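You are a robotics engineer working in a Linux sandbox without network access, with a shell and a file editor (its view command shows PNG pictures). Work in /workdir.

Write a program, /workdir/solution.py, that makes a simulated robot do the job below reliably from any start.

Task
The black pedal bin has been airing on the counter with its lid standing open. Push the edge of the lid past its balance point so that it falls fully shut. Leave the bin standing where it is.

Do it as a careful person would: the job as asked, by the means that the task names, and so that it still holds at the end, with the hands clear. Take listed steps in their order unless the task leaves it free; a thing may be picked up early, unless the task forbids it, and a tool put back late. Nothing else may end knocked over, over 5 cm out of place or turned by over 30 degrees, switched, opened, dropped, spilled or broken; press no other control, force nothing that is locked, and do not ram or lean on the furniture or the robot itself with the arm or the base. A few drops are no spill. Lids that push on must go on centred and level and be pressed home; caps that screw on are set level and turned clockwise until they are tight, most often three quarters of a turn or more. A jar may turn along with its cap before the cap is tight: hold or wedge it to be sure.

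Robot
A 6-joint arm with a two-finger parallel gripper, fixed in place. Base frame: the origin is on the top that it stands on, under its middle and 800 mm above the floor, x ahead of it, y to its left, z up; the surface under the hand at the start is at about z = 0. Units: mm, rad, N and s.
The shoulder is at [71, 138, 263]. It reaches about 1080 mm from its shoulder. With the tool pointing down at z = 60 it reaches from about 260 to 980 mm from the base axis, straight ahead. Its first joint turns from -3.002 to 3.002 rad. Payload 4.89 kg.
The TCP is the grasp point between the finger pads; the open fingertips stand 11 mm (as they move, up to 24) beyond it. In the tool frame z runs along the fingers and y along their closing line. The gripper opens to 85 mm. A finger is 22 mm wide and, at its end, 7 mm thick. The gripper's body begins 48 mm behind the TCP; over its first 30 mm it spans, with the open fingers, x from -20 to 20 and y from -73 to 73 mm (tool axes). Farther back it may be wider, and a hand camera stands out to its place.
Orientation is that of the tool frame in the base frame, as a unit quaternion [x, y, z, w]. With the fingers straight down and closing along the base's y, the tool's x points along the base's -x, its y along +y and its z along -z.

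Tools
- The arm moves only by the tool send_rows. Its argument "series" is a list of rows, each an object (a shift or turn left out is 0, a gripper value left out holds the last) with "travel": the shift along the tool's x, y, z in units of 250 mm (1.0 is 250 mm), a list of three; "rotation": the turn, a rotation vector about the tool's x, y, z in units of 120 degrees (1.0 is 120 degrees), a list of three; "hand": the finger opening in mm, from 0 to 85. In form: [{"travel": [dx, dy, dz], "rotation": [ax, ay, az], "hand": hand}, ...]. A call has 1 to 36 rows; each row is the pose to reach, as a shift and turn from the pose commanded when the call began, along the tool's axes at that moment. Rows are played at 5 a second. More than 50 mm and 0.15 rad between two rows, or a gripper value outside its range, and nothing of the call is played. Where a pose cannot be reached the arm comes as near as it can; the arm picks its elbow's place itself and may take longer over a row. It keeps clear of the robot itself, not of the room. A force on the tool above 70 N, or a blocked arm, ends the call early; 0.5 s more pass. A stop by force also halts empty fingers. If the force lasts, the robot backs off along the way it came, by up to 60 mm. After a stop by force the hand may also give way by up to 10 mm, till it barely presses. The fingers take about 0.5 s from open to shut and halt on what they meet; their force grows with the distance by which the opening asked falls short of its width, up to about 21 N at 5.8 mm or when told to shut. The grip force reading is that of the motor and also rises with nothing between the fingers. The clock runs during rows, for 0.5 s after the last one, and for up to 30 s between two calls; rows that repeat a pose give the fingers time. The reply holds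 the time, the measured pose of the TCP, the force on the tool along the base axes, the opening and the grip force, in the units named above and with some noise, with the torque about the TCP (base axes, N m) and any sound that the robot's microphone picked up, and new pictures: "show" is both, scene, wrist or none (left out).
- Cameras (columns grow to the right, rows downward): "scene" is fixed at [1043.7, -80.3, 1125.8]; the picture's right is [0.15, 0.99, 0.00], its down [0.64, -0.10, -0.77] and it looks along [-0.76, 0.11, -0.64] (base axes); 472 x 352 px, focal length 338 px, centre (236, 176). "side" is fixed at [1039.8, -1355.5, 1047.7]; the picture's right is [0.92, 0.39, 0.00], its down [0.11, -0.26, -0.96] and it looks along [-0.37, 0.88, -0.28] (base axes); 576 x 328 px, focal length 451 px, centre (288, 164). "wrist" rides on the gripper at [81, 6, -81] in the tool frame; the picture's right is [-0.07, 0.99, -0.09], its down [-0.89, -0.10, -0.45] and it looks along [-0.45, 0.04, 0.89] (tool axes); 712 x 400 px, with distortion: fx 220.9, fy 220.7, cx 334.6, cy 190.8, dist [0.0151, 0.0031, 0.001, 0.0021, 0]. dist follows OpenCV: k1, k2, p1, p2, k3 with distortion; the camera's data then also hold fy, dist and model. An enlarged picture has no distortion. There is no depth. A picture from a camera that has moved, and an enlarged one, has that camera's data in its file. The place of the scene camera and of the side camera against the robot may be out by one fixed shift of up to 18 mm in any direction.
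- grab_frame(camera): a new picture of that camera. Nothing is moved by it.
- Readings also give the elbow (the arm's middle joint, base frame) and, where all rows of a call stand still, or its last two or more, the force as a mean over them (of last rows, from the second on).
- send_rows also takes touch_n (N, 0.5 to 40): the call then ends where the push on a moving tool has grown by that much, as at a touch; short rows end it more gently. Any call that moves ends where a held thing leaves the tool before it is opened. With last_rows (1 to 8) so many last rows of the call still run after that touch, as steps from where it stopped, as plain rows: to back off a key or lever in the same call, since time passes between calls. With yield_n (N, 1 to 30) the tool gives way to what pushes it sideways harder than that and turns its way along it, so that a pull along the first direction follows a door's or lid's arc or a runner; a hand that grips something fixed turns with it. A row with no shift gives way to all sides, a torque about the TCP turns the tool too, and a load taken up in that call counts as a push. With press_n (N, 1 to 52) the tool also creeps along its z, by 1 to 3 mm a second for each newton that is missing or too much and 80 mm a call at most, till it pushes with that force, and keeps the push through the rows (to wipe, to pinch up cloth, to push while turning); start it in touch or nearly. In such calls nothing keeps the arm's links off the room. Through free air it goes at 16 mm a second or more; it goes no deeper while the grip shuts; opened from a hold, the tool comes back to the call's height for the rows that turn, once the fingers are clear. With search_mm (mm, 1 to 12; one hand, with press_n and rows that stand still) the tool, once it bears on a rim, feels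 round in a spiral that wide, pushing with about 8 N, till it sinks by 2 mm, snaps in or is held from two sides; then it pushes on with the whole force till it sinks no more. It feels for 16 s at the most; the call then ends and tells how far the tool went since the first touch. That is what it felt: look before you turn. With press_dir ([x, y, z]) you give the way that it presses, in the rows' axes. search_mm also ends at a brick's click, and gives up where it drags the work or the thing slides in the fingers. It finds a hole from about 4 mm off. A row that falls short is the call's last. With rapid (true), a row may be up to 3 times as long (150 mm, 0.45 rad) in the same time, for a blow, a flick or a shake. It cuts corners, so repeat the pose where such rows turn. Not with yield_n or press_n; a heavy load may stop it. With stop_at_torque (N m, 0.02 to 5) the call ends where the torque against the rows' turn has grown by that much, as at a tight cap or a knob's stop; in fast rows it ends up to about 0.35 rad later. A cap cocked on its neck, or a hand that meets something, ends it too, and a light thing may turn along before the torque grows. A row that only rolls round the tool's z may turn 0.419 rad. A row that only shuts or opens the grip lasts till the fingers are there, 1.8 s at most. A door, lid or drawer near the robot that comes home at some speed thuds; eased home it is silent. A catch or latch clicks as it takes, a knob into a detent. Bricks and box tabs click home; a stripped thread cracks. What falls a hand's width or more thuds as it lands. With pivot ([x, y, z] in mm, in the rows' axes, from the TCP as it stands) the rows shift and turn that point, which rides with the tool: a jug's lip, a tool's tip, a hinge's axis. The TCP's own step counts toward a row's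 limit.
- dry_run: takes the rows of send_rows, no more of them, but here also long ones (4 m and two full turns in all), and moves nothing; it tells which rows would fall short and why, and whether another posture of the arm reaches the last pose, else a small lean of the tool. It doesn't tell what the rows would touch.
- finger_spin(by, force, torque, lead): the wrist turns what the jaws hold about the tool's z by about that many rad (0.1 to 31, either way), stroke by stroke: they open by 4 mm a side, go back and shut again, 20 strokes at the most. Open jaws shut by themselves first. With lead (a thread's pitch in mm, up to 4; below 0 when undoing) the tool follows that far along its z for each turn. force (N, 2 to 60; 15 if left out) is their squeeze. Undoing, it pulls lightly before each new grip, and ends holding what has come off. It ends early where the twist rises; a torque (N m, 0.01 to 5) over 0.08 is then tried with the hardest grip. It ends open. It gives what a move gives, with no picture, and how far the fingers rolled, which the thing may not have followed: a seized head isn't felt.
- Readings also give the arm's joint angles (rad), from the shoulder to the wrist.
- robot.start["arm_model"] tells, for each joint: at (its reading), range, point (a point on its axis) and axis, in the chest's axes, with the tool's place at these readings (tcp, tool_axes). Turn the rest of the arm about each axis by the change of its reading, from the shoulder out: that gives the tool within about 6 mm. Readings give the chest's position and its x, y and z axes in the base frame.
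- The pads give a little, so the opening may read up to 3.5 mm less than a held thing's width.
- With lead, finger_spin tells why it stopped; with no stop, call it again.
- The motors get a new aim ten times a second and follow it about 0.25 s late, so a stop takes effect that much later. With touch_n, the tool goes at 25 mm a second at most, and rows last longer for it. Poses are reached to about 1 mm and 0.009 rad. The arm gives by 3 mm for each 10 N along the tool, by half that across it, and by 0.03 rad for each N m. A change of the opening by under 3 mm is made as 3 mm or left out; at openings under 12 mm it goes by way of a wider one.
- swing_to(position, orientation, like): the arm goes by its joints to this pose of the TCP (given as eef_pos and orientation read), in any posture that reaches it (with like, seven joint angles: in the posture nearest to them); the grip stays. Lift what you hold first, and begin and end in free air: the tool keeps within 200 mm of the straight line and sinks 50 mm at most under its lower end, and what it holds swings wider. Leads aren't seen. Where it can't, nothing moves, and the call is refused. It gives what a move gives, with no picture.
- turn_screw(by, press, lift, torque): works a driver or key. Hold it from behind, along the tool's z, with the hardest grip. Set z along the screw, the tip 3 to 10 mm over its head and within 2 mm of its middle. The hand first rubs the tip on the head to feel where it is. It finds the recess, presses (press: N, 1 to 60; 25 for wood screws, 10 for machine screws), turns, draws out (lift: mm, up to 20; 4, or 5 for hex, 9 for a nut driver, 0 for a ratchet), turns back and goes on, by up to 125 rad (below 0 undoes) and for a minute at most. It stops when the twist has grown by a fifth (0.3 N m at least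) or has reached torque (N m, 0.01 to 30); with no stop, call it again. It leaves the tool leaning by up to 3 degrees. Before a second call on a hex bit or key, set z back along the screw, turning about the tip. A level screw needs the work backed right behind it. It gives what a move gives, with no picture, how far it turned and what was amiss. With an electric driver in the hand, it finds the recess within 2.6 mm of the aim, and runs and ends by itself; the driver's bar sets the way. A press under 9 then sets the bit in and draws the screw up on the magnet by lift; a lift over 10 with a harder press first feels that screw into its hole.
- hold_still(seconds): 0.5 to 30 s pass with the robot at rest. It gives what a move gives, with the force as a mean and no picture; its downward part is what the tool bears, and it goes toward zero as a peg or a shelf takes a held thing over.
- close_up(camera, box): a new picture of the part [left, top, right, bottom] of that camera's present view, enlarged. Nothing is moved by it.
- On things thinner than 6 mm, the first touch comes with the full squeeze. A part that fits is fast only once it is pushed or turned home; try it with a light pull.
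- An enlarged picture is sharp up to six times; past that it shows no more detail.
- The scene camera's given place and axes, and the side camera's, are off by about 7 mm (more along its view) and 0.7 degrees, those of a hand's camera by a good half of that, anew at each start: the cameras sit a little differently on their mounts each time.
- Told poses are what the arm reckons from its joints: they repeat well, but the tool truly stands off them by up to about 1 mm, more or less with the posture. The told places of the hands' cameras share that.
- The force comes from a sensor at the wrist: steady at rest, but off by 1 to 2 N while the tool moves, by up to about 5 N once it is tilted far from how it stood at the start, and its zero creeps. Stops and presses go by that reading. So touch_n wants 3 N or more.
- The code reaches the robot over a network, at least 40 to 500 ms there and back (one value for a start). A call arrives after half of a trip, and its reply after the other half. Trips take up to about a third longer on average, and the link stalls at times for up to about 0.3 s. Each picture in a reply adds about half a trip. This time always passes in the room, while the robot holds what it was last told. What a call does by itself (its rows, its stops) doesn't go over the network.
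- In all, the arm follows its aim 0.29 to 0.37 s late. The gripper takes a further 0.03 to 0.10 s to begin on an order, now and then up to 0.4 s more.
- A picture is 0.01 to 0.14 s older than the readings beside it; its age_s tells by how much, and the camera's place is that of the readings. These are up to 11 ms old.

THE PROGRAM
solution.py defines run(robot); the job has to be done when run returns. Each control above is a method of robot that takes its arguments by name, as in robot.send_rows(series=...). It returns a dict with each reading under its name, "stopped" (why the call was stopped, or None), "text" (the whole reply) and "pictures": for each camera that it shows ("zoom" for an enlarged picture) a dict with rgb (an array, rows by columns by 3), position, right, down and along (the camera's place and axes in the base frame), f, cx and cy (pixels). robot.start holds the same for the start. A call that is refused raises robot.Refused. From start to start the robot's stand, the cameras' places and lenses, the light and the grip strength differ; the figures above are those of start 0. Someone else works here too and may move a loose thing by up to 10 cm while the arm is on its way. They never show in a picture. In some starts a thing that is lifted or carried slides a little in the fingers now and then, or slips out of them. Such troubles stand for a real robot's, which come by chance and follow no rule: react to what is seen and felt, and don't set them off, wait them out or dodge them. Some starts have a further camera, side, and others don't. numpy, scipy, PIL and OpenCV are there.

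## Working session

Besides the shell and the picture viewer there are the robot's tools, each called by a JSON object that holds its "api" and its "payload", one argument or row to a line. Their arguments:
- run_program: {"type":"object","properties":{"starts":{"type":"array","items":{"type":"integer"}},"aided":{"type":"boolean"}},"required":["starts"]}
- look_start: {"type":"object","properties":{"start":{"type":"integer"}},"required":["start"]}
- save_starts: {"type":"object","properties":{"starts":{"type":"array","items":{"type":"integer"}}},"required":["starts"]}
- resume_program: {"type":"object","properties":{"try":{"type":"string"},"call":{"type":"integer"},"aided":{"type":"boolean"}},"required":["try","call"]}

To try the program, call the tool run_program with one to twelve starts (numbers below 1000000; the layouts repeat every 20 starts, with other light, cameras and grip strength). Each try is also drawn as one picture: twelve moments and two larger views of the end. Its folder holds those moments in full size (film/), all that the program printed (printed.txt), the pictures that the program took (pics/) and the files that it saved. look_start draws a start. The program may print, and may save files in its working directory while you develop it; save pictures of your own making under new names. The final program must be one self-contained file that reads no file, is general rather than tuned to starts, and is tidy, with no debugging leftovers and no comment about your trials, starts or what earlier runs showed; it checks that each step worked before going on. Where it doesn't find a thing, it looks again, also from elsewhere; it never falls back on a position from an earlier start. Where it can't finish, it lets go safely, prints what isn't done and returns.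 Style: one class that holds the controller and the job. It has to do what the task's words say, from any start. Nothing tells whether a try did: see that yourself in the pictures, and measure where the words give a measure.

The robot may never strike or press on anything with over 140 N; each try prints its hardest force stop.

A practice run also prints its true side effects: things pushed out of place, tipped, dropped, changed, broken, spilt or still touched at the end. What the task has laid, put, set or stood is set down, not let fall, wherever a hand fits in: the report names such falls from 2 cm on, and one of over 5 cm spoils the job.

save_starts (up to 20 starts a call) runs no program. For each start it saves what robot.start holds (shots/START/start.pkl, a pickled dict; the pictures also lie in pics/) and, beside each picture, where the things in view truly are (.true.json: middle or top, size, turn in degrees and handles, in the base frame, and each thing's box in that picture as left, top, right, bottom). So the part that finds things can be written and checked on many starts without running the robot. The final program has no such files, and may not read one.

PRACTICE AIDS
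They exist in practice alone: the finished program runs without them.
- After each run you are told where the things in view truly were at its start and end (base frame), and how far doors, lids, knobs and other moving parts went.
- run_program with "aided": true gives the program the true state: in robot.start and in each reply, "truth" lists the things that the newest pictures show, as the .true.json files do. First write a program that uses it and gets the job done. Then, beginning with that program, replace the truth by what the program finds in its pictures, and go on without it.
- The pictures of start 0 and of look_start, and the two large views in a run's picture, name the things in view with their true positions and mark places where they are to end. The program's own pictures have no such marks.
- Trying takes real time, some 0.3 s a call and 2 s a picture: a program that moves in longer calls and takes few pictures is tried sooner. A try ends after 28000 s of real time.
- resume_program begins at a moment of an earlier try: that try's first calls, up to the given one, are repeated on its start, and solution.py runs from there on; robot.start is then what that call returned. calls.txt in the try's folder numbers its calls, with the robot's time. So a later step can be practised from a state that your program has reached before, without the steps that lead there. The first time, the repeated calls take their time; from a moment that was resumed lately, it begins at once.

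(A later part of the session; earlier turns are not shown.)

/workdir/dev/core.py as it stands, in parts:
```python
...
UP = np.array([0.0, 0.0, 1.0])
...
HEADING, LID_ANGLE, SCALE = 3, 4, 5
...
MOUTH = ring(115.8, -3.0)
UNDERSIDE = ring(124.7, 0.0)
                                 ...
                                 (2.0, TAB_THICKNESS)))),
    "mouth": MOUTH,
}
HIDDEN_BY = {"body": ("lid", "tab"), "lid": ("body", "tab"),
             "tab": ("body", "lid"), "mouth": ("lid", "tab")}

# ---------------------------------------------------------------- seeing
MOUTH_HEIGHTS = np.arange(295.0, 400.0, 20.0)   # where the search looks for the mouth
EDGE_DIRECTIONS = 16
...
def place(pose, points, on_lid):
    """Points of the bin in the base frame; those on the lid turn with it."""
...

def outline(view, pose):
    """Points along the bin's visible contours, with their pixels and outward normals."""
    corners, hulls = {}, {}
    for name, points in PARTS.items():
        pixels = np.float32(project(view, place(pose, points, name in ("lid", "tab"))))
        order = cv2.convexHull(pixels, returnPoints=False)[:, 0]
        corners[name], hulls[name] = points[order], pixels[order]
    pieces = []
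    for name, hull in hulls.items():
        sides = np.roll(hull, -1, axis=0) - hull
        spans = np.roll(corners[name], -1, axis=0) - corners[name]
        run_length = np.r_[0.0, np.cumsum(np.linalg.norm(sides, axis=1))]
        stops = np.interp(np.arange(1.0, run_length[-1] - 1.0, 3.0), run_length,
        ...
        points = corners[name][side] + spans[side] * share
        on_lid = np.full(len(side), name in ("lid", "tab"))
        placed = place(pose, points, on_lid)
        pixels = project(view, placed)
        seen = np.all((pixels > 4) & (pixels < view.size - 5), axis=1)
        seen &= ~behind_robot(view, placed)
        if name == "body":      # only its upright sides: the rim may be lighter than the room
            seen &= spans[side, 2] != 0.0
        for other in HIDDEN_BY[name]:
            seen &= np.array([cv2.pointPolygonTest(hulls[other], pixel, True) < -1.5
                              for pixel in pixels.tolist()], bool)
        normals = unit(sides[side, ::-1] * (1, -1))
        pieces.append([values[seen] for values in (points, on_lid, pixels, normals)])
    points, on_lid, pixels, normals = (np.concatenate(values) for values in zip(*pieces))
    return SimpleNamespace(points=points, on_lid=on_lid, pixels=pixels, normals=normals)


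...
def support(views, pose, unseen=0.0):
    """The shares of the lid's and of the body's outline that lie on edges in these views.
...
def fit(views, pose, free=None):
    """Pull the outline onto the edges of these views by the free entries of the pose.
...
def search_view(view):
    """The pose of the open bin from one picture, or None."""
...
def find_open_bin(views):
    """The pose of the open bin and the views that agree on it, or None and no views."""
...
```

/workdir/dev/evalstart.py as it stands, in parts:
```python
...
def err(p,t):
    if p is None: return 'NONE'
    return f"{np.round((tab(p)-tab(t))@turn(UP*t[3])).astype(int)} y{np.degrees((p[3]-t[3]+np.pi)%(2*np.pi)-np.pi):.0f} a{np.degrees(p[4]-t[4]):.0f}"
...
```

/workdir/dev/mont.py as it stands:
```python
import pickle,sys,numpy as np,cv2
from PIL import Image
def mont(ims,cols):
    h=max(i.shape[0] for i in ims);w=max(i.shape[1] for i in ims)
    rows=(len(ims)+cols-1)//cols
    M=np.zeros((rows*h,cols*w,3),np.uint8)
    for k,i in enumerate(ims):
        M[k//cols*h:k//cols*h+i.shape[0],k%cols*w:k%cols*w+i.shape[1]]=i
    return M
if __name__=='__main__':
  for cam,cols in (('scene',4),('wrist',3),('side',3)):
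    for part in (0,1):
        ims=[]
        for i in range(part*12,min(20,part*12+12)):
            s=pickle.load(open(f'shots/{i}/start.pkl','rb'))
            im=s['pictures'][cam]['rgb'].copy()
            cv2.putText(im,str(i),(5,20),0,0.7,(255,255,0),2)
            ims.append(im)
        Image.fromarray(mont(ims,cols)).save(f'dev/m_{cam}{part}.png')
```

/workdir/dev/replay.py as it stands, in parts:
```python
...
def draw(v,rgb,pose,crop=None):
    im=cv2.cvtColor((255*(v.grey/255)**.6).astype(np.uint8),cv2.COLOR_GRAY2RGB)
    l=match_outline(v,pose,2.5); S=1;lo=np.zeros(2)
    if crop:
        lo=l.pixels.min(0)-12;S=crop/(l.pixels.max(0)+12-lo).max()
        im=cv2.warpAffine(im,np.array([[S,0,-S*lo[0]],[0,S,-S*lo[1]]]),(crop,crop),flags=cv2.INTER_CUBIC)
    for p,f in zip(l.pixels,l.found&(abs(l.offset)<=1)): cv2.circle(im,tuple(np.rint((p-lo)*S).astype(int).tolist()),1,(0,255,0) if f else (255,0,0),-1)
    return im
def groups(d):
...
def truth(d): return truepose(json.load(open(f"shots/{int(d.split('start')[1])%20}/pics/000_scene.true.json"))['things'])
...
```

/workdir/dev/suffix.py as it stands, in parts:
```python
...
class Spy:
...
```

```bash
cd /workdir && python3 - <<'E'
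import pickle,glob,numpy as np
for d in sorted(glob.glob('runs/008_*')):
    L=pickle.load(open(d+'/log.pkl','rb'))
    J=np.array([r['joint angles'] for n,r in L if 'joint angles' in r])
    print(d, np.round(J[:,0],2))
    print('   ',[ (n[:4], r['stopped'], r['force']) for n,r in L if 'force' in r and n!='start'])
    print('   ',[l for n,r in L if 'text' in r for l in r['text'].split('\n') if 'sound' in l.lower() or 'thud' in l.lower()])
E
```

```text
runs/008_start0 [-0.08 -0.17 -0.18  0.   -0.01 -0.23 -0.23 -0.21 -0.17]
    [('send', None, [0.5, 0.4, -0.3]), ('send', None, [0.2, 0.3, 0.2]), ('send', None, [0.3, -0.1, 0.1]), ('send', None, [0.0, -0.1, 0.2]), ('send', None, [-0.1, 0.1, 0.0]), ('hold', None, [-0.3, 0.3, 0.2]), ('send', None, [0.0, -0.1, 0.0]), ('send', None, [0.2, 0.0, -0.4])]
    ['heard: thud']
runs/008_start100 [ 0.29 -0.17 -0.18  0.   -0.02 -0.23 -0.23 -0.21 -0.17]
    [('send', None, [-0.7, 0.7, -0.2]), ('send', None, [0.5, 0.8, -0.1]), ('send', None, [1.2, 0.5, 0.5]), ('send', None, [-0.1, 0.2, 0.5]), ('send', None, [-0.5, 1.3, -0.4]), ('hold', None, [-0.4, 1.2, 0.1]), ('send', None, [0.8, 0.5, -0.2]), ('send', None, [0.3, 0.2, -1.0])]
    ['heard: thud']
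runs/008_start119 [-1.49 -0.91 -0.91 -0.91 -0.76 -0.78 -0.94 -0.94 -0.92 -0.91]
    [('send', None, [-0.5, -0.4, 1.1]), ('send', None, [-0.3, -0.4, 0.6]), ('send', None, [-0.4, -0.4, 0.4]), ('send', None, [-0.5, -0.9, 0.4]), ('send', None, [-0.1, -0.7, 0.4]), ('send', None, [-0.3, -0.4, 0.5]), ('hold', None, [-0.4, 0.3, 0.3]), ('send', None, [-0.2, -0.8, 0.6]), ('send', None, [0.0, -1.0, 0.0])]
    ['heard: thud']
runs/008_start20 [-0.05 -0.05 -0.19 -0.17  0.   -0.03 -0.23 -0.23 -0.2  -0.18]
    [('send', None, [-0.2, 0.3, -0.4]), ('send', None, [-0.2, 0.3, 0.1]), ('send', None, [-0.3, 0.1, 0.1]), ('send', None, [0.0, 0.1, 0.3]), ('send', None, [-0.2, 0.2, 0.5]), ('send', None, [-0.1, 0.5, 0.4]), ('hold', None, [-0.2, 0.5, 0.2]), ('send', None, [-0.2, -0.2, 0.2]), ('send', None, [-0.2, 0.2, 0.4])]
    ['heard: thud']
runs/008_start29 [ 0.19  0.09 -1.04 -1.04 -0.86 -0.85 -1.02 -1.02 -1.02 -1.04]
    [('send', None, [0.4, 0.3, 0.2]), ('send', None, [0.3, -0.6, 1.0]), ('send', None, [0.7, -1.0, 0.9]), ('send', None, [0.2, -1.3, 1.1]), ('send', None, [0.6, -1.1, 0.8]), ('send', None, [0.4, -0.3, 0.7]), ('hold', None, [0.4, -0.4, 0.7]), ('send', None, [0.5, -1.2, 0.8]), ('send', None, [0.3, -0.8, 0.9])]
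    ['heard: thud']
runs/008_start8 [-1.49 -0.92 -0.92 -0.83 -0.84 -0.95 -0.95 -0.93 -0.92]
    [('send', None, [-0.9, 0.5, -0.7]), ('send', None, [-0.3, 0.3, -0.4]), ('send', None, [-0.7, -0.1, -0.2]), ('send', None, [-0.5, 0.6, 0.2]), ('send', None, [-0.9, 0.6, 0.0]), ('hold', None, [-0.9, 0.5, 0.0]), ('send', None, [-0.6, 0.1, -0.3]), ('send', None, [-0.4, 0.0, -0.5])]
    ['heard: thud']
```

View /workdir/runs/008_start100/film.png

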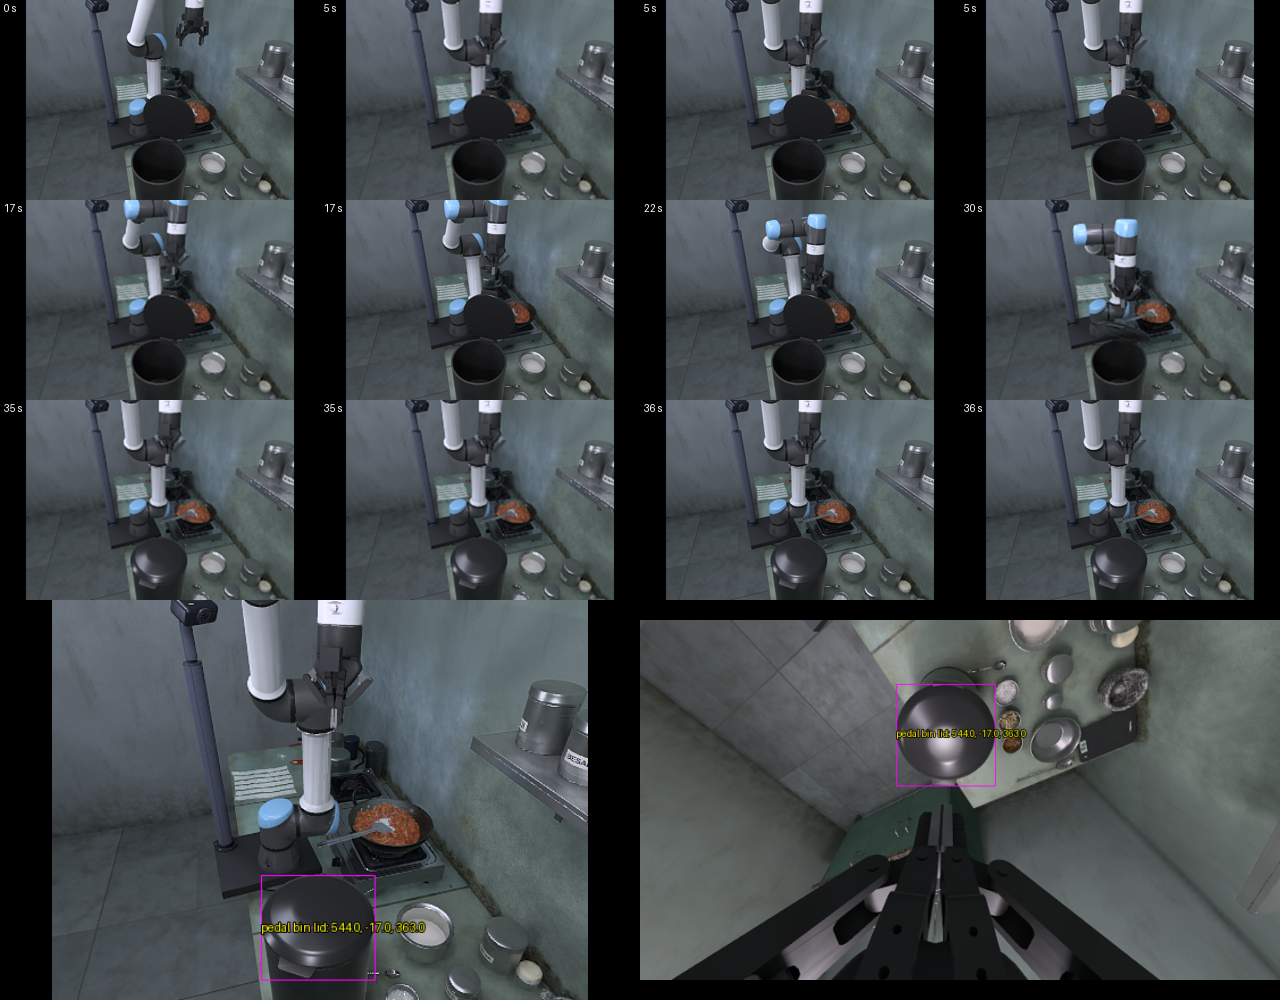

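```bash
cd /workdir && cat > dev/faults.py <<'E'

class Faulty(Dev):
    def __init__(s,robot):
        super().__init__(robot)
        s.rng=np.random.default_rng(int(np.asarray(robot.start['pictures']['scene']['rgb']).sum()))
        s.mode=MODES[s.rng.integers(len(MODES))]; s.n=0; s.m=0
        print('FAULT',s.mode)
    def cameras(s):
        return [c for c in super().cameras() if not (c=='side' and 'noside' in s.mode)]
    def measure(s,*a):
        s.m+=1
        if 'blind1' in s.mode and s.m<=1: return False
        if 'blind3' in s.mode and s.m<=3: return False
        if 'blind2' in s.mode and s.m==2: return False
        if 'early' in s.mode and s.m==1:
            ok=super().measure(*a); s.shift(100); return ok
        return super().measure(*a)
    def shift(s,d):
        a=s.rng.uniform(0,2*np.pi); s.bin=s.bin.copy(); s.bin[:2]+=d*np.array([np.cos(a+s.bin[3]),np.sin(a+s.bin[3])])
        print('  SHIFTED',round(d),round(np.degrees(a)))
    def bin_unchanged(s):
        if 'unseen' in s.mode and s.n==1: return True
        return super().bin_unchanged()
    def tip_lid(s,end):
        s.n+=1
        if s.n==1:
            if 'shift' in s.mode: s.shift(s.rng.uniform(25,100))
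            if 'short' in s.mode: end=s.bin[LID_ANGLE]+0.03
        r=super().tip_lid(end); print('  TIP',r); return r
def run(robot):
    spy=Spy(robot)
    try: Faulty(spy).run()
    finally: pickle.dump(spy.log,open('log.pkl','wb'))
E
(cat dev/core.py dev/suffix.py dev/faults.py; echo "MODES=['noside shift','noside short','noside blind1','noside early','noside shift unseen','noside blind2']") > solution.py
```

```text
(no output)
```

{"api": "run_program", "payload": {
  "starts": [201,202,203,204,205,206,207,208,209,210,211,212],
  "aided": true
}}

```text
start 201: the program ran to its end; ended at 55 s after 13 calls; force stops 0; side effects: none; picture: runs/009_start201/film.png
truly, at the start (base frame, mm): pedal bin lid middle [694.0, -553.0, 472.0], turned to 94.0 degrees (shut 0.0, open 94.0)
truly, at the end (base frame, mm): pedal bin lid middle [546.0, -537.0, 361.0], turned to -0.0 degrees (shut 0.0, open 94.0); suji canister lid middle [836.0, -89.0, 783.0], turned -101.0 degrees; suji canister middle [836.0, -89.0, 723.0], turned -101.0 degrees
truly, parts that move: pedal bin lid turns from 0 (shut) to 94 (open) degrees: 94 at the start, -0 to 94 on the way, -0 at the end
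FAULT noside shift unseen
  MEASURE True err [-1  1 -4] y-0.3 a0.3 s1.001 sc[0.92 0.86] wr[0.66 0.83]
  SHIFTED 30 277
   TRUE [672.0, -550.0, 347.0] [0.1, 0.99, 0.0] 32.0
   TRUE [672.0, -550.0, 347.0] [0.1, 0.99, 0.0] -0.0
  TIP True
  SHUTFIT 0.5 [0.74 0.85]
Done: the lid has fallen shut and the hand is clear.

start 202: the program ran to its end; ended at 47 s after 19 calls; force stops 0; side effects: none; picture: runs/009_start202/film.png
truly, at the start (base frame, mm): pedal bin lid middle [593.0, -432.0, 471.0], turned to 94.0 degrees (shut 0.0, open 94.0); kadai pan middle [435.0, 108.0, 193.0], turned -48.0 degrees; steel spatula middle [368.0, -50.0, 218.0], turned 53.0 degrees; pan support middle [444.0, 98.0, 105.0], turned -48.0 degrees
truly, at the end (base frame, mm): pedal bin lid middle [471.0, -517.0, 361.0], turned to -0.0 degrees (shut 0.0, open 94.0)
truly, parts that move: pedal bin lid turns from 0 (shut) to 94 (open) degrees: 94 at the start, -0 to 94 on the way, -0 at the end
FAULT noside blind1
  MEASURE True err [ 4 -5  8] y-0.5 a0.1 s1.000 sc[0.93 0.92]
  MEASURE True err [3 6 3] y-0.2 a0.3 s1.001 sc[0.92 0.92] wr[0.81 1.  ]
   TRUE [574.0, -445.0, 346.0] [-0.57, 0.82, 0.0] 35.0
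   TRUE [574.0, -445.0, 346.0] [-0.57, 0.82, 0.0] -0.0
  TIP True
  SHUTFIT 1.2 [1.   0.35]
Done: the lid has fallen shut and the hand is clear.

start 203: the program ran to its end; ended at 103 s after 34 calls; force stops 0; side effects: none; picture: runs/009_start203/film.png
truly, at the start (base frame, mm): pedal bin lid middle [719.0, -484.0, 466.0], turned to 91.7 degrees (shut 0.0, open 94.0)
truly, at the end (base frame, mm): pedal bin lid middle [575.0, -468.0, 355.0], turned to -0.0 degrees (shut 0.0, open 94.0); suji canister lid middle [867.0, 3.0, 776.0], turned -59.0 degrees; suji canister middle [867.0, 3.0, 716.0], turned -59.0 degrees
truly, parts that move: pedal bin lid turns from 0 (shut) to 94 (open) degrees: 91.7 at the start, -0 to 91.7 on the way, -0 at the end
FAULT noside shift unseen
  MEASURE True err [24  6 -3] y-0.4 a-3.7 s1.000 sc[0.81 0.91] wr[0.65 0.79]
  SHIFTED 94 244
  TIP True
  SHUTFIT 91.0 [0.68 0.94]
  SHUTFIT 91.0 [0.66 0.94]
  MEASURE True err [ 6  5 -8] y-0.2 a-0.5 s1.005 sc[0.83 0.89] wr[0.51 0.96]
  MEASURE True err [-2  6 -8] y-0.4 a-0.1 s1.007 sc[0.83 0.89] wr[0.77 0.79]
   TRUE [701.0, -482.0, 340.0] [0.11, 0.99, 0.0] -0.0
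  TIP True
  SHUTFIT 0.6 [0.85 0.5 ]
Done: the lid has fallen shut and the hand is clear.

start 204: the program ran to its end; ended at 67 s after 24 calls; force stops 0; side effects: none; picture: runs/009_start204/film.png
truly, at the start (base frame, mm): pedal bin lid middle [606.0, -492.0, 469.0], turned to 89.2 degrees (shut 0.0, open 94.0); kadai pan middle [488.0, 40.0, 190.0], turned -50.0 degrees; steel spatula middle [413.0, -115.0, 214.0], turned 51.0 degrees
truly, at the end (base frame, mm): pedal bin lid middle [495.0, -576.0, 357.0], turned to -0.0 degrees (shut 0.0, open 94.0)
truly, parts that move: pedal bin lid turns from 0 (shut) to 94 (open) degrees: 89.2 at the start, -0 to 89.2 on the way, -0 at the end
FAULT noside shift
  MEASURE True err [-2 -1  3] y-0.8 a0.5 s1.003 sc[0.94 0.91] wr[0.77 0.97]
  SHIFTED 49 132
  CHANGED
  TIP False
  MEASURE True err [-3  1  3] y-0.9 a0.4 s1.004 sc[0.92 0.91] wr[0.73 0.94]
   TRUE [596.0, -500.0, 343.0] [-0.6, 0.8, 0.0] 46.1
   TRUE [596.0, -500.0, 343.0] [-0.6, 0.8, 0.0] -0.0
  TIP True
  SHUTFIT 1.4 [0.97 0.4 ]
Done: the lid has fallen shut and the hand is clear.

start 205: the program ran to its end; ended at 48 s after 17 calls; force stops 0; side effects: none; picture: runs/009_start205/film.png
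truly, at the start (base frame, mm): pedal bin lid middle [909.0, 195.0, 466.0], turned to 87.1 degrees (shut 0.0, open 94.0)
truly, at the end (base frame, mm): pedal bin lid middle [891.0, 63.0, 354.0], turned to -0.0 degrees (shut 0.0, open 94.0)
truly, parts that move: pedal bin lid turns from 0 (shut) to 94 (open) degrees: 87.1 at the start, -0 to 87.1 on the way, -0 at the end
FAULT noside blind1
  MEASURE True err [-9 12 -6] y-0.9 a0.5 s0.999 sc[0.97 0.91] wr[0.96 0.97]
  MEASURE True err [-1  7 -3] y-0.9 a0.6 s0.999 sc[0.96 0.93] wr[0.82 0.85]
   TRUE [908.0, 188.0, 340.0] [-0.99, 0.13, 0.0] 14.9
   TRUE [908.0, 188.0, 340.0] [-0.99, 0.13, 0.0] -0.0
  TIP True
  SHUTFIT 1.5 [0.7 0.7]
Done: the lid has fallen shut and the hand is clear.

start 206: the program ran to its end; ended at 51 s after 18 calls; force stops 0; side effects: none; picture: runs/009_start206/film.png
truly, at the start (base frame, mm): pedal bin lid middle [679.0, -365.0, 467.0], turned to 94.0 degrees (shut 0.0, open 94.0)
truly, at the end (base frame, mm): pedal bin lid middle [538.0, -412.0, 357.0], turned to -0.0 degrees (shut 0.0, open 94.0)
truly, parts that move: pedal bin lid turns from 0 (shut) to 94 (open) degrees: 94 at the start, -0 to 94 on the way, -0 at the end
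FAULT noside early
  SHIFTED 100 292
  MEASURE True err [-4  8 -3] y-0.5 a0.3 s1.000 sc[0.96 0.83] wr[0.78 0.85]
  MEASURE True err [-1  4 -3] y-0.5 a-0.1 s1.000 sc[0.97 0.83] wr[0.75 0.92]
   TRUE [657.0, -372.0, 342.0] [-0.32, 0.95, 0.0] 33.4
   TRUE [657.0, -372.0, 342.0] [-0.32, 0.95, 0.0] -0.0
  TIP True
  SHUTFIT 0.8 [0.9  0.52]
Done: the lid has fallen shut and the hand is clear.

start 207: the program ran to its end; ended at 49 s after 18 calls; force stops 0; side effects: none; picture: runs/009_start207/film.png
truly, at the start (base frame, mm): pedal bin lid middle [580.0, -318.0, 466.0], turned to 94.0 degrees (shut 0.0, open 94.0)
truly, at the end (base frame, mm): pedal bin lid middle [510.0, -449.0, 355.0], turned to -0.0 degrees (shut 0.0, open 94.0)
truly, parts that move: pedal bin lid turns from 0 (shut) to 94 (open) degrees: 94 at the start, -0 to 94 on the way, -0 at the end
FAULT noside blind2
  MEASURE True err [-13   4   4] y-0.4 a0.3 s1.009 sc[0.87 0.93] wr[0.55 0.91]
  MEASURE True err [ 3  4 11] y-0.6 a-0.1 s1.000 sc[0.86 0.93] wr[0.88 0.97]
   TRUE [569.0, -338.0, 341.0] [-0.88, 0.47, 0.0] 51.3
   TRUE [569.0, -338.0, 341.0] [-0.88, 0.47, 0.0] -0.0
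  TIP True
  SHUTFIT 0.8 [0.94 0.48]
Done: the lid has fallen shut and the hand is clear.

start 208: the program ran to its end; ended at 50 s after 22 calls; force stops 0; side effects: none; picture: runs/009_start208/film.png
truly, at the start (base frame, mm): pedal bin lid middle [480.0, -332.0, 468.0], turned to 89.0 degrees (shut 0.0, open 94.0)
truly, at the end (base frame, mm): pedal bin lid middle [508.0, -467.0, 356.0], turned to -0.0 degrees (shut 0.0, open 94.0)
truly, parts that move: pedal bin lid turns from 0 (shut) to 94 (open) degrees: 89 at the start, -0 to 89 on the way, -0 at the end
FAULT noside shift
  MEASURE True err [-4  2  5] y-0.1 a-0.8 s1.003 sc[0.91 0.84] wr[0.64 1.  ]
  SHIFTED 38 310
  CHANGED
  TIP False
  MEASURE True err [-13   6   2] y0.0 a1.0 s1.002 sc[0.87 0.85] wr[0.46 0.92]
   TRUE [483.0, -344.0, 341.0] [-0.98, -0.2, 0.0] 54.5
   TRUE [483.0, -344.0, 341.0] [-0.98, -0.2, 0.0] -0.0
  TIP True
  SHUTFIT 0.6 [0.86 0.72]
Done: the lid has fallen shut and the hand is clear.

start 209: the program ran to its end; ended at 39 s after 13 calls; force stops 0; side effects: none; picture: runs/009_start209/film.png
truly, at the start (base frame, mm): pedal bin lid middle [549.0, -409.0, 467.0], turned to 94.0 degrees (shut 0.0, open 94.0); kadai pan middle [490.0, 55.0, 190.0], turned -47.0 degrees; steel spatula middle [424.0, -104.0, 214.0], turned 54.0 degrees
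truly, at the end (base frame, mm): pedal bin lid middle [538.0, -558.0, 357.0], turned to -0.0 degrees (shut 0.0, open 94.0)
truly, parts that move: pedal bin lid turns from 0 (shut) to 94 (open) degrees: 94 at the start, -0 to 94 on the way, -0 at the end
FAULT noside shift unseen
  MEASURE True err [ 2  5 -3] y0.2 a-0.5 s1.001 sc[0.84 0.85] wr[0.55 0.97]
  SHIFTED 27 180
   TRUE [547.0, -432.0, 342.0] [-1.0, 0.08, 0.0] 67.1
   TRUE [547.0, -432.0, 342.0] [-1.0, 0.08, 0.0] -0.0
  TIP True
  SHUTFIT 0.2 [0.79 0.48]
Done: the lid has fallen shut and the hand is clear.

start 210: the program ran to its end; ended at 44 s after 18 calls; force stops 0; side effects: none; picture: runs/009_start210/film.png
truly, at the start (base frame, mm): pedal bin lid middle [549.0, -341.0, 472.0], turned to 94.0 degrees (shut 0.0, open 94.0)
truly, at the end (base frame, mm): pedal bin lid middle [486.0, -476.0, 361.0], turned to -0.0 degrees (shut 0.0, open 94.0)
truly, parts that move: pedal bin lid turns from 0 (shut) to 94 (open) degrees: 94 at the start, -0 to 94 on the way, -0 at the end
FAULT noside early
  SHIFTED 100 68
  MEASURE True err [4 8 3] y-0.1 a0.4 s0.995 sc[0.82 0.91] wr[0.84 0.98]
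  MEASURE True err [3 7 1] y0.0 a0.3 s0.996 sc[0.82 0.91] wr[0.86 0.98]
   TRUE [539.0, -362.0, 347.0] [-0.9, 0.43, 0.0] 33.3
   TRUE [539.0, -362.0, 347.0] [-0.9, 0.43, 0.0] -0.0
  TIP True
  SHUTFIT 1.2 [0.96 0.65]
Done: the lid has fallen shut and the hand is clear.

start 211: the program ran to its end; ended at 80 s after 32 calls; force stops 0; side effects: none; picture: runs/009_start211/film.png
truly, at the start (base frame, mm): pedal bin lid middle [465.0, 698.0, 470.0], turned to 94.0 degrees (shut 0.0, open 94.0)
truly, at the end (base frame, mm): pedal bin lid middle [588.0, 614.0, 359.0], turned to -0.0 degrees (shut 0.0, open 94.0)
truly, parts that move: pedal bin lid turns from 0 (shut) to 94 (open) degrees: 94 at the start, -0 to 94 on the way, -0 at the end
FAULT noside short
  MEASURE True err [2 6 5] y0.3 a-0.6 s0.999 sc[0.9  0.97] wr[0.7 0.8]
   TRUE [484.0, 685.0, 345.0] [-0.57, -0.82, 0.0] 92.2
   TRUE [484.0, 685.0, 345.0] [-0.57, -0.82, 0.0] 92.3
   TRUE [484.0, 685.0, 345.0] [-0.57, -0.82, 0.0] 94.0
  TIP True
  SHUTFIT 95.4 [0.7  0.87]
  SHUTFIT 94.3 [0.69 0.87]
  MEASURE True err [2 5 4] y0.3 a-0.7 s0.999 sc[0.9  0.97] wr[0.74 0.8 ]
   TRUE [484.0, 685.0, 345.0] [-0.57, -0.82, 0.0] -0.0
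  TIP True
  SHUTFIT 0.8 [0.83 0.35]
Done: the lid has fallen shut and the hand is clear.

start 212: the program ran to its end; ended at 101 s after 34 calls; force stops 0; side effects: none; picture: runs/009_start212/film.png
truly, at the start (base frame, mm): pedal bin lid middle [713.0, -527.0, 473.0], turned to 94.0 degrees (shut 0.0, open 94.0); kadai pan middle [498.0, 86.0, 196.0], turned -45.0 degrees; steel spatula middle [439.0, -75.0, 220.0], turned 56.0 degrees
truly, at the end (base frame, mm): pedal bin lid middle [564.0, -524.0, 363.0], turned to -0.0 degrees (shut 0.0, open 94.0); suji canister lid middle [873.0, -69.0, 785.0], turned -90.0 degrees; suji canister middle [873.0, -69.0, 725.0], turned -90.0 degrees
truly, parts that move: pedal bin lid turns from 0 (shut) to 94 (open) degrees: 94 at the start, -0 to 94 on the way, -0 at the end
FAULT noside short
  MEASURE True err [ 0  4 -4] y-0.4 a-0.1 s1.004 sc[0.93 0.93] wr[0.59 0.95]
   TRUE [690.0, -527.0, 349.0] [0.02, 1.0, 0.0] 89.7
  TIP True
  SHUTFIT 90.5 [0.74 0.94]
  SHUTFIT 90.5 [0.74 0.92]
  MEASURE True err [-6  4 -5] y-0.5 a0.6 s1.006 sc[0.88 0.92] wr[0.61 0.94]
   TRUE [690.0, -527.0, 349.0] [0.02, 1.0, 0.0] -0.0
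  TIP True
  SHUTFIT 0.4 [0.85 0.57]
Done: the lid has fallen shut and the hand is clear.
```

```bash
cd /workdir && cat dev/replay.py; cat dev/evalruns.py; cat dev/evalstart.py
```

```text
import sys;sys.path.insert(0,'dev')
from evalstart import *
from mont import mont
from PIL import Image
def draw(v,rgb,pose,crop=None):
    im=cv2.cvtColor((255*(v.grey/255)**.6).astype(np.uint8),cv2.COLOR_GRAY2RGB)
    l=match_outline(v,pose,2.5); S=1;lo=np.zeros(2)
    if crop:
        lo=l.pixels.min(0)-12;S=crop/(l.pixels.max(0)+12-lo).max()
        im=cv2.warpAffine(im,np.array([[S,0,-S*lo[0]],[0,S,-S*lo[1]]]),(crop,crop),flags=cv2.INTER_CUBIC)
    for p,f in zip(l.pixels,l.found&(abs(l.offset)<=1)): cv2.circle(im,tuple(np.rint((p-lo)*S).astype(int).tolist()),1,(0,255,0) if f else (255,0,0),-1)
    return im
def groups(d):
    log=pickle.load(open(d+'/log.pkl','rb')); c=BinCloser(SimpleNamespace(start=log[0][1])); G=[[]]
    for name,rep in log:
        if 'eef_pos' in rep:
            c.state=rep
            if G[-1]: G.append([])
        for k in ('scene','side','wrist'):
            if k in rep.get('pictures',{}): G[-1].append(make_view(k,rep['pictures'][k],c.balls()))
    return c,[g for g in G if g]
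def truth(d): return truepose(json.load(open(f"shots/{int(d.split('start')[1])%20}/pics/000_scene.true.json"))['things'])
if __name__=='__main__':
    ims=[]
    for d in sys.argv[1:]:
        c,G=groups(d); V=[g for g in G[1:] if g[-1].camera=='wrist'][0]
        p,_=find_open_bin(V); ims.append(draw(V[-1],None,p)[:,130:580]); v=G[-1][0]; v.error=V[0].error
        q=track_bin(v,p); ims.append(draw(v,None,p if q is None else q,400))
    Image.fromarray(mont(ims[::2]+ims[1::2],len(ims)//2)).save('dev/a.png')
import sys;sys.path.insert(0,'dev')
from replay import *
import core,copy
rng=np.random.default_rng(0)
for d in sys.argv[1:]:
    c,G=groups(d); T=truth(d); k=[i for i,g in enumerate(G) if i and g[-1].camera=='wrist'][0]
    log=pickle.load(open(d+'/log.pkl','rb')); names=[n for n,_ in log]; W={};H=[]
    for i,(n,rep) in enumerate(log):
        if 'eef_pos' in rep: c.state=rep
        for cam,pic in rep.get('pictures',{}).items():
            if 'hold_still' in names[:i]: W.setdefault(cam,make_view(cam,pic,c.balls()))
            elif 'touch_n' in c.state.get('_kw',{}) and cam=='scene' and len(H)<2: H.append(make_view(cam,pic,c.balls()))
    line=d.split('start')[1]
    V=[copy.copy(v) for v in G[k] if v.camera!='side']
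    p,A=find_open_bin(V); E={v.camera:v.error for v in A}
    line+=f' {err(p,T)} '+' '.join(f'{v.camera[:2]}{np.round(support([v],p),2)}' for v in A)
    a=lid_angle(A,p); line+=f' open {a and np.degrees(a):.0f}'
    if H:
        for v in H: v.error=E['scene']
        line+=f' | unch {min(support([v],p,1).min() for v in H):.2f} moved15/25 '+'/'.join(f'{max(support([H[-1]],p+np.r_[m*np.cos(t),m*np.sin(t),0,0,0,0],1).min() for t in np.arange(8)*np.pi/4):.2f}' for m in (15,25))
    if W:
        fp=[v.camera for v in W.values() if search_view(v) is not None]
        W=[v for v in W.values() if v.camera in E]
        for v in W: v.error=E[v.camera]
        a=lid_angle(W,p); q=p.copy();q[4]=0;q=fit(W,q,ON_COUNTER)
        line+=f' | shut {None if a is None else round(np.degrees(a),1)} {support(W,q)[0]:.2f} FP{fp}'
    print(line,flush=True)
import sys;sys.path.insert(0,'dev')
from core import *
import pickle,json,time,os
def truepose(things):
    L=[x for x in things if 'bin' in x['name']][0]
    d=unit(np.cross(UP,L['axis'])); return np.r_[L['pivot']+d*125.5,np.arctan2(d[1],d[0]),np.radians(L['now']),1]
def tab(p): return place(p,np.array([[LID_LENGTH-HINGE,0,4.]]),True)[0]
def err(p,t):
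    if p is None: return 'NONE'
    return f"{np.round((tab(p)-tab(t))@turn(UP*t[3])).astype(int)} y{np.degrees((p[3]-t[3]+np.pi)%(2*np.pi)-np.pi):.0f} a{np.degrees(p[4]-t[4]):.0f}"
if __name__=='__main__':
  ids=sorted(map(int,os.listdir('shots')))
  for i in ids[int(sys.argv[1])::2]:
    s=pickle.load(open(f'shots/{i}/start.pkl','rb')); T=truepose(json.load(open(f'shots/{i}/pics/000_scene.true.json'))['things'])
    c=BinCloser(SimpleNamespace(start=s)); line=f'{i}:'
    V=[make_view(k,s['pictures'][k],c.balls()) for k in c.cameras()]
    for v in V:
        p=search_view(v); line+=f" {v.camera[:2]} "+('-' if p is None else f"{np.linalg.norm(tab(p)-tab(T)):.0f}/{support([v],p).min():.2f}")
    t=time.time(); c.measure(V); t1=time.time()
    F=c.choose_frame(PUSH_TO); front=turn(UP*c.bin[3])[:,0]
    print(line,'| all',err(c.bin,T),f'{c.bin[5]:.3f}',len(c.views),f'{t1-t:.1f}s {time.time()-t1:.1f}s lean {np.degrees(np.arccos(-F[2,2])):.0f} slope {np.degrees(np.arctan2(-F[:,2]@front,-F[2,2])):.0f}',np.int_(c.viewpoint(F)),flush=True)
```

```bash
cd /workdir && export OMP_NUM_THREADS=1 && python3 - <<'E'
import sys;sys.path.insert(0,'dev')
from replay import *
d='runs/009_start203'
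c,G=groups(d);T=truth(d)
V=[g for g in G[1:] if g[-1].camera=='wrist'][0]
print([v.camera for v in V])
print('scene alone',err(search_view(V[0]),T))
p,A=find_open_bin(V);print(err(p,T),[np.round(v.error*[1,1,1,57,57,57],1) for v in A])
ims=[draw(v,None,p,500) for v in V]
for k in range(3):
    p=fit(A,p);print(err(p,T),[np.round(support([v],p),2) for v in A],[np.round(v.error*[1,1,1,57,57,57],1) for v in A])
q=p.copy();q[4]=T[4];q=fit(A,q);print(err(q,T),[np.round(support([v],q),2) for v in A],[np.round(v.error*[1,1,1,57,57,57],1) for v in A])
ims+=[draw(v,None,q,500) for v in V]
Image.fromarray(mont(ims,2)).save('dev/a.png')
E
```

```text
['scene', 'wrist']
scene alone [ 6 18 15] y-1 a-4
[24  6 -3] y-0 a-4 [array([-2.7, 12. ,  8.1, -0. , -1. ,  0.5]), array([ 0.2, -0.3, -1.4, -0.3,  0.3, -0.1])]
[24  6 -3] y-0 a-4 [array([0.81, 0.91]), array([0.65, 0.79])] [array([-3. , 11.8,  8.1, -0. , -1. ,  0.5]), array([ 0.2, -0.3, -1.4, -0.3,  0.2, -0.1])]
[24  6 -3] y-0 a-4 [array([0.81, 0.91]), array([0.65, 0.79])] [array([-2.7, 11.8,  8. , -0. , -1. ,  0.5]), array([ 0.2, -0.3, -1.4, -0.3,  0.3, -0.1])]
[24  6 -3] y-0 a-4 [array([0.81, 0.91]), array([0.65, 0.79])] [array([-2.9, 11.9,  8.1, -0. , -1. ,  0.5]), array([ 0.2, -0.3, -1.4, -0.3,  0.3, -0.1])]
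[ 5  4 -8] y-0 a-1 [array([0.84, 0.9 ]), array([0.6 , 0.77])] [array([-6.7,  8.1,  9.9, -0.2, -0.6,  0.9]), array([ 0.4, -0.4, -0.9, -0. , -0.2, -0.2])]
```

View /workdir/dev/a.png

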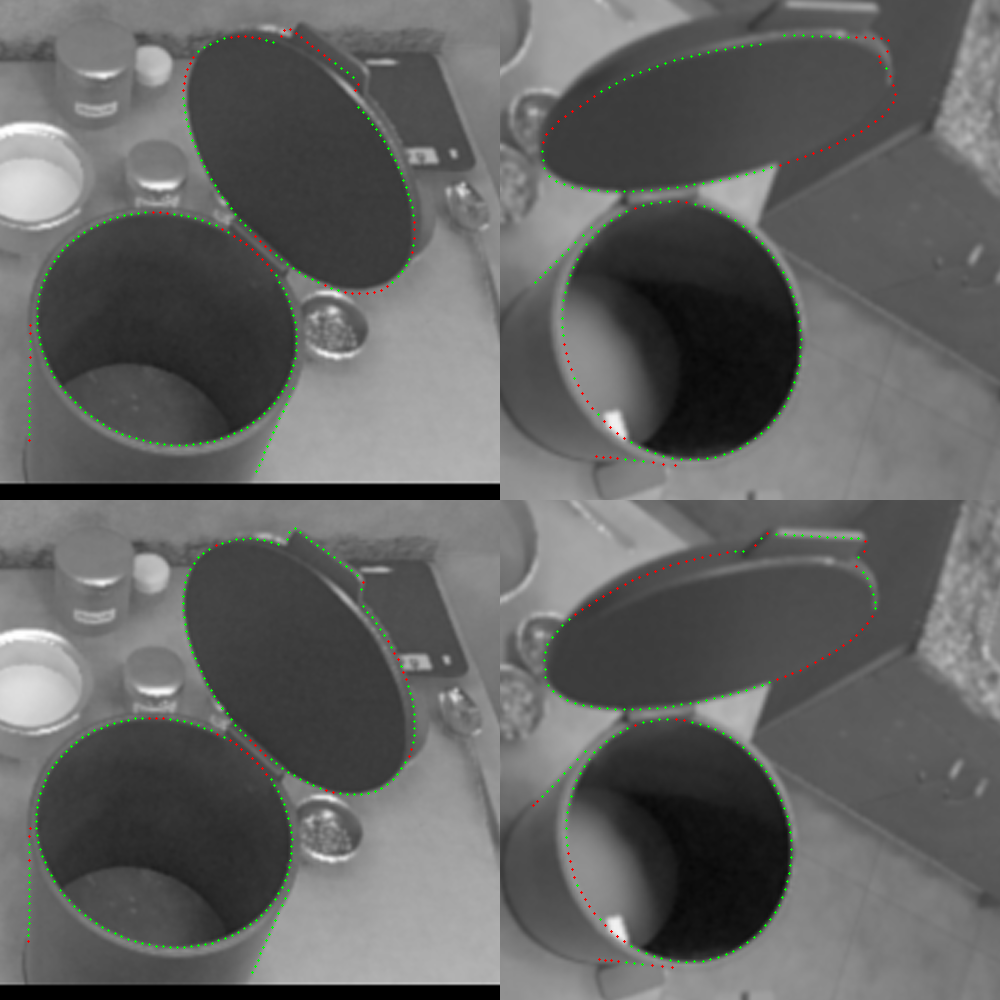

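```bash
cd /workdir && cp dev/core.py dev/core_v1.py && cat > dev/evalsurvey.py <<'E'
import sys;sys.path.insert(0,'dev')
from replay import *
import glob,copy
ds=sorted(os.path.dirname(p) for p in glob.glob('runs/*/log.pkl') if int(p[5:8])>=5)
for d in ds[int(sys.argv[1])::2]:
    c,G=groups(d);T=truth(d)
    S=[g for g in G[1:] if g[-1].camera=='wrist']
    if not S: continue
    V=S[0] if len(S)<3 or '009_start20' in d and d[-1] in '348' or d[-3:] in('211','212') else S[-2]
    V=[v for v in V if v.camera!='side']
    p,A=find_open_bin(V)
    print(d[5:],err(p,T),*[f'{v.camera[:2]}{np.round(support([v],p),2)}' for v in A],flush=True)
E
export OMP_NUM_THREADS=1; time (echo 0 1 | xargs -n1 -P2 python3 dev/evalsurvey.py | sort > dev/v1.txt); cat dev/v1.txt
```

```text
005_start20 [ 0  1 -1] y0 a0 sc[0.85 0.85] wr[0.87 0.98]
005_start21 [10  0 -3] y-0 a-0 sc[0.93 0.93] wr[0.77 0.97]
005_start5 [-9  3 -1] y-1 a1 sc[0.92 0.88] wr[0.79 0.93]
006_start102 [-3  0  3] y0 a0 sc[0.92 0.91] wr[0.77 0.92]
006_start103 NONE
006_start104 [ 5  7 -3] y-1 a1 sc[0.9  0.92] wr[0.62 0.9 ]
006_start106 [-2  3 -3] y-0 a-0 sc[0.93 0.88] wr[0.75 0.95]
006_start107 NONE
006_start108 [ 7 -2 -5] y0 a0 sc[0.8  0.86] wr[0.9  0.98]
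006_start109 [ 0  4 -1] y0 a0 sc[0.87 0.84] wr[0.68 0.84]
006_start110 [-4  6  2] y-1 a1 sc[0.84 0.84] wr[0.6  0.98]
006_start111 [-6  5 -7] y-0 a1 sc[0.94 0.93] wr[0.78 0.85]
006_start112 [-7  3 -4] y-0 a-0 sc[1.   0.92] wr[0.92 0.96]
006_start114 [-4  6 -7] y-0 a-1 sc[0.91 0.84] wr[0.67 0.71]
006_start117 [ 0  1 -4] y-0 a0 sc[0.96 0.91] wr[0.76 0.77]
007_start100 [2 0 5] y0 a1 sc[0.63 0.95] wr[0.75 1.  ]
007_start105 [ -5   8 -11] y-1 a0 sc[0.97 0.9 ] wr[0.77 0.92]
007_start110 [0 6 4] y-0 a0 sc[0.83 0.84] wr[0.77 0.95]
007_start113 [ 2  4 -3] y0 a0 sc[0.94 0.87] wr[0.66 0.96]
007_start115 [ 4  3 -5] y-0 a0 sc[0.97 0.95] wr[0.62 0.93]
007_start116 [-6  4 -6] y-1 a1 sc[0.82 0.9 ] wr[0.88 0.79]
007_start118 [12  2 -3] y-2 a-2 sc[0.74 0.92] wr[0.55 0.81]
007_start39 [ 1  5 -5] y1 a0 sc[0.61 0.94] wr[0.81 0.91]
008_start0 [ 7  5 -5] y0 a-0 sc[0.74 0.9 ] wr[0.59 0.97]
008_start100 [1 1 4] y0 a-0 sc[0.67 0.95] wr[0.57 1.  ]
008_start119 [2 5 1] y0 a-0 sc[0.92 0.84] wr[0.81 1.  ]
008_start20 [1 2 1] y0 a-0 sc[0.85 0.84] wr[0.6 1. ]
008_start29 [-3  3  1] y-0 a0 sc[0.68 0.85] wr[0.62 1.  ]
008_start8 [ 2 -2  8] y-0 a-1 sc[0.86 0.84] wr[0.82 1.  ]
009_start201 [-1  1 -4] y-0 a0 sc[0.92 0.86] wr[0.66 0.83]
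009_start202 [3 6 3] y-0 a0 sc[0.92 0.92] wr[0.81 1.  ]
009_start203 [24  6 -3] y-0 a-4 sc[0.81 0.91] wr[0.65 0.79]
009_start204 [-2 -1  3] y-1 a0 sc[0.94 0.91] wr[0.77 0.97]
009_start205 [-2  7 -3] y-1 a1 sc[0.96 0.93] wr[0.82 0.85]
009_start206 [-2  3 -3] y0 a-0 sc[0.97 0.83] wr[0.75 0.92]
009_start207 [ 3  4 11] y-1 a-0 sc[0.86 0.93] wr[0.88 0.97]
009_start208 [-4  2  5] y-0 a-1 sc[0.91 0.84] wr[0.64 1.  ]
009_start209 [ 2  5 -3] y0 a-0 sc[0.84 0.85] wr[0.55 0.97]
009_start210 [3 7 1] y0 a0 sc[0.82 0.91] wr[0.86 0.98]
009_start211 [2 6 5] y0 a-1 sc[0.9  0.97] wr[0.7 0.8]
009_start212 [ 0  4 -4] y-0 a-0 sc[0.93 0.93] wr[0.59 0.95]
real	0m37.062s
user	1m9.973s
sys	0m1.634s
```

```bash
cd /workdir && cat runs/006_start103/calls.txt | cut -c1-100; python3 - <<'E'
s=open('dev/evalsurvey.py').read()
import re
s=re.sub(r"    V=S\[0\] if .*\n","    V=S[0]\n",s)
open('dev/evalsurvey.py','w').write(s)
s=open('dev/core.py').read()
s=s.replace('''    "mouth": MOUTH,
}
HIDDEN_BY = {"body": ("lid", "tab"), "lid": ("body", "tab"),
             "tab": ("body", "lid"), "mouth": ("lid", "tab")}
''','''    "mouth": MOUTH,
    "underside": UNDERSIDE,
}
LID_PARTS = ("lid", "tab", "underside")
HIDDEN_BY = {"body": ("lid", "tab"), "lid": ("body", "tab"), "tab": ("body", "lid"),
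             "mouth": ("lid", "tab"), "underside": ("body",)}
''')
s=s.replace('name in ("lid", "tab")','name in LID_PARTS')
s=s.replace('''        for other in HIDDEN_BY[name]:
            seen &= np.array([cv2.pointPolygonTest(hulls[other], pixel, True) < -1.5
                              for pixel in pixels.tolist()], bool)
''','''        if name == "underside":     # only from its own side, and where the rim shows round it
            middle, dome = place(pose, np.array([0.0 * UP, UP]), True)
            seen &= (view.position - middle) @ (dome - middle) < 0.0
            seen &= depth_in(hulls["lid"], pixels) > 1.5
        for other in HIDDEN_BY[name]:
            seen &= depth_in(hulls[other], pixels) < -1.5
''')
s=s.replace('''def outline(view, pose):''','''def depth_in(hull, pixels):
    """How far each pixel lies inside a convex hull; below zero outside it."""
    return np.array([cv2.pointPolygonTest(hull, pixel, True) for pixel in pixels.tolist()])


def outline(view, pose):''')
open('dev/core.py','w').write(s)
E
export OMP_NUM_THREADS=1; time (echo 0 1 | xargs -n1 -P2 python3 dev/evalsurvey.py | sort > dev/v2.txt); paste <(cut -c1-34 dev/v1.txt) <(cut -d' ' -f2- dev/v2.txt)
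```

```text
1 9.8 s send_rows
2 13.4 s send_rows
3 13.5 s grab_frame
4 13.7 s grab_frame
5 14.0 s grab_frame
6 17.7 s send_rows
7 34.8 s send_rows
8 34.9 s grab_frame
9 40.5 s send_rows
10 40.7 s grab_frame
11 49.9 s send_rows
12 51.6 s hold_still
13 53.6 s send_rows
14 56.4 s send_rows
15 56.5 s grab_frame
16 57.4 s grab_frame
17 58.2 s grab_frame
18 61.1 s send_rows
19 61.3 s grab_frame
20 61.5 s grab_frame
21 61.7 s grab_frame
22 72.5 s send_rows
23 76.1 s send_rows
24 76.2 s grab_frame
25 76.5 s grab_frame
26 76.7 s grab_frame
27 83.3 s send_rows
28 83.4 s grab_frame
29 83.7 s grab_frame
30 83.9 s grab_frame
31 92.5 s send_rows
32 92.7 s grab_frame
33 92.9 s grab_frame
34 93.2 s grab_frame
005_start20 [ 0  1 -1] y0 a0 sc[0.	[ 0  1 -1] y0 a0 sc[0.84 0.85] wr[0.72 0.98]
005_start21 [10  0 -3] y-0 a-0 sc[	[12 -2 -3] y0 a-1 sc[0.92 0.92] wr[0.8  0.97]
005_start5 [-9  3 -1] y-1 a1 sc[0.	[-9  3 -1] y-1 a1 sc[0.91 0.88] wr[0.62 0.93]
006_start102 [-3  0  3] y0 a0 sc[0	[-2  1  4] y0 a0 sc[0.83 0.9 ] wr[0.7  0.93]
006_start103 NONE	[ 1  2 -5] y-0 a-0 sc[0.91 0.8 ] wr[0.71 0.86]
006_start104 [ 5  7 -3] y-1 a1 sc[	[ 5  8 -3] y-1 a0 sc[0.82 0.94] wr[0.5 0.9]
006_start106 [-2  3 -3] y-0 a-0 sc	[ 0  2 -2] y-0 a-1 sc[0.93 0.88] wr[0.81 0.96]
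006_start107 NONE	[2 1 0] y-0 a0 sc[0.8  0.87] wr[0.57 0.98]
006_start108 [ 7 -2 -5] y0 a0 sc[0	[ 7 -3 -5] y0 a-0 sc[0.75 0.87] wr[0.89 1.  ]
006_start109 [ 0  4 -1] y0 a0 sc[0	[-4  3 -1] y0 a1 sc[0.87 0.86] wr[0.6  0.92]
006_start110 [-4  6  2] y-1 a1 sc[	[3 9 5] y0 a-0 sc[0.8  0.85] wr[0.55 0.96]
006_start111 [-6  5 -7] y-0 a1 sc[	[ 0  4 -7] y0 a-0 sc[0.85 0.92] wr[0.45 0.85]
006_start112 [-7  3 -4] y-0 a-0 sc	[-5  2 -5] y-0 a-1 sc[1.   0.95] wr[0.9  0.96]
006_start114 [-4  6 -7] y-0 a-1 sc	[-2  5 -6] y-0 a-1 sc[0.92 0.84] wr[0.81 0.71]
006_start117 [ 0  1 -4] y-0 a0 sc[	[ 2 -1 -4] y-0 a-0 sc[0.94 0.9 ] wr[0.84 0.77]
007_start100 [2 0 5] y0 a1 sc[0.63	[4 0 6] y0 a0 sc[0.69 0.95] wr[0.59 1.  ]
007_start105 [ -5   8 -11] y-1 a0 	[ -5   8 -11] y-1 a0 sc[0.91 0.9 ] wr[0.56 0.91]
007_start110 [0 6 4] y-0 a0 sc[0.8	[3 8 5] y0 a-0 sc[0.79 0.84] wr[0.69 0.96]
007_start113 [ 2  4 -3] y0 a0 sc[0	[ 4  3 -2] y0 a-0 sc[0.95 0.86] wr[0.65 0.95]
007_start115 [ 4  3 -5] y-0 a0 sc[	[ 0  1 -7] y-1 a1 sc[0.95 0.94] wr[0.6  0.92]
007_start116 [-6  4 -6] y-1 a1 sc[	[-1  3 -6] y-0 a-0 sc[0.86 0.88] wr[0.5  0.78]
007_start118 [12  2 -3] y-2 a-2 sc	[ 5  0 -3] y-1 a-0 sc[0.83 0.92] wr[0.56 0.82]
007_start39 [ 1  5 -5] y1 a0 sc[0.	[ 1  5 -6] y1 a0 sc[0.59 0.94] wr[0.81 0.91]
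008_start0 [ 7  5 -5] y0 a-0 sc[0.	[ 6  5 -7] y0 a-0 sc[0.75 0.89] wr[0.6  0.97]
008_start100 [1 1 4] y0 a-0 sc[0.6	[0 1 3] y0 a-1 sc[0.72 0.95] wr[0.56 1.  ]
008_start119 [2 5 1] y0 a-0 sc[0.9	[2 5 0] y0 a-1 sc[0.88 0.87] wr[0.79 1.  ]
008_start20 [1 2 1] y0 a-0 sc[0.85	[1 2 0] y0 a-0 sc[0.84 0.84] wr[0.61 1.  ]
008_start29 [-3  3  1] y-0 a0 sc[0	[-2  5  2] y-0 a-0 sc[0.65 0.86] wr[0.62 0.98]
008_start8 [ 2 -2  8] y-0 a-1 sc[0	[ 2 -2  7] y-0 a-1 sc[0.85 0.84] wr[0.79 1.  ]
009_start201 [-1  1 -4] y-0 a0 sc[	[ 4 -1 -5] y-0 a-0 sc[0.87 0.86] wr[0.72 0.82]
009_start202 [3 6 3] y-0 a0 sc[0.9	[ 9 -5  9] y-1 a-1 sc[0.91 0.93]
009_start203 [24  6 -3] y-0 a-4 sc	[ 4  5 -6] y-0 a-0 sc[0.85 0.88] wr[0.67 0.79]
009_start204 [-2 -1  3] y-1 a0 sc[	[ 3 -1  5] y0 a-0 sc[0.93 0.91] wr[0.49 0.95]
009_start205 [-2  7 -3] y-1 a1 sc[	[-9 11 -6] y-1 a0 sc[0.93 0.9 ] wr[0.68 0.97]
009_start206 [-2  3 -3] y0 a-0 sc[	[-2  6 -2] y0 a-0 sc[0.93 0.83] wr[0.75 0.85]
009_start207 [ 3  4 11] y-1 a-0 sc	[-13   5   4] y-1 a0 sc[0.83 0.93] wr[0.39 0.91]
009_start208 [-4  2  5] y-0 a-1 sc	[-4  2  5] y-0 a-1 sc[0.85 0.84] wr[0.63 1.  ]
009_start209 [ 2  5 -3] y0 a-0 sc[	[ 2  5 -3] y0 a-1 sc[0.84 0.86] wr[0.61 0.97]
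009_start210 [3 7 1] y0 a0 sc[0.82	[7 7 4] y-0 a0 sc[0.82 0.91] wr[0.76 0.99]
009_start211 [2 6 5] y0 a-1 sc[0.9	[-1  7  4] y0 a-0 sc[0.86 0.95] wr[0.59 0.81]
009_start212 [ 0  4 -4] y-0 a-0 sc	[ 2  3 -5] y-0 a-1 sc[0.93 0.94] wr[0.71 0.94]
real	0m32.478s
user	1m2.331s
sys	0m1.399s
```

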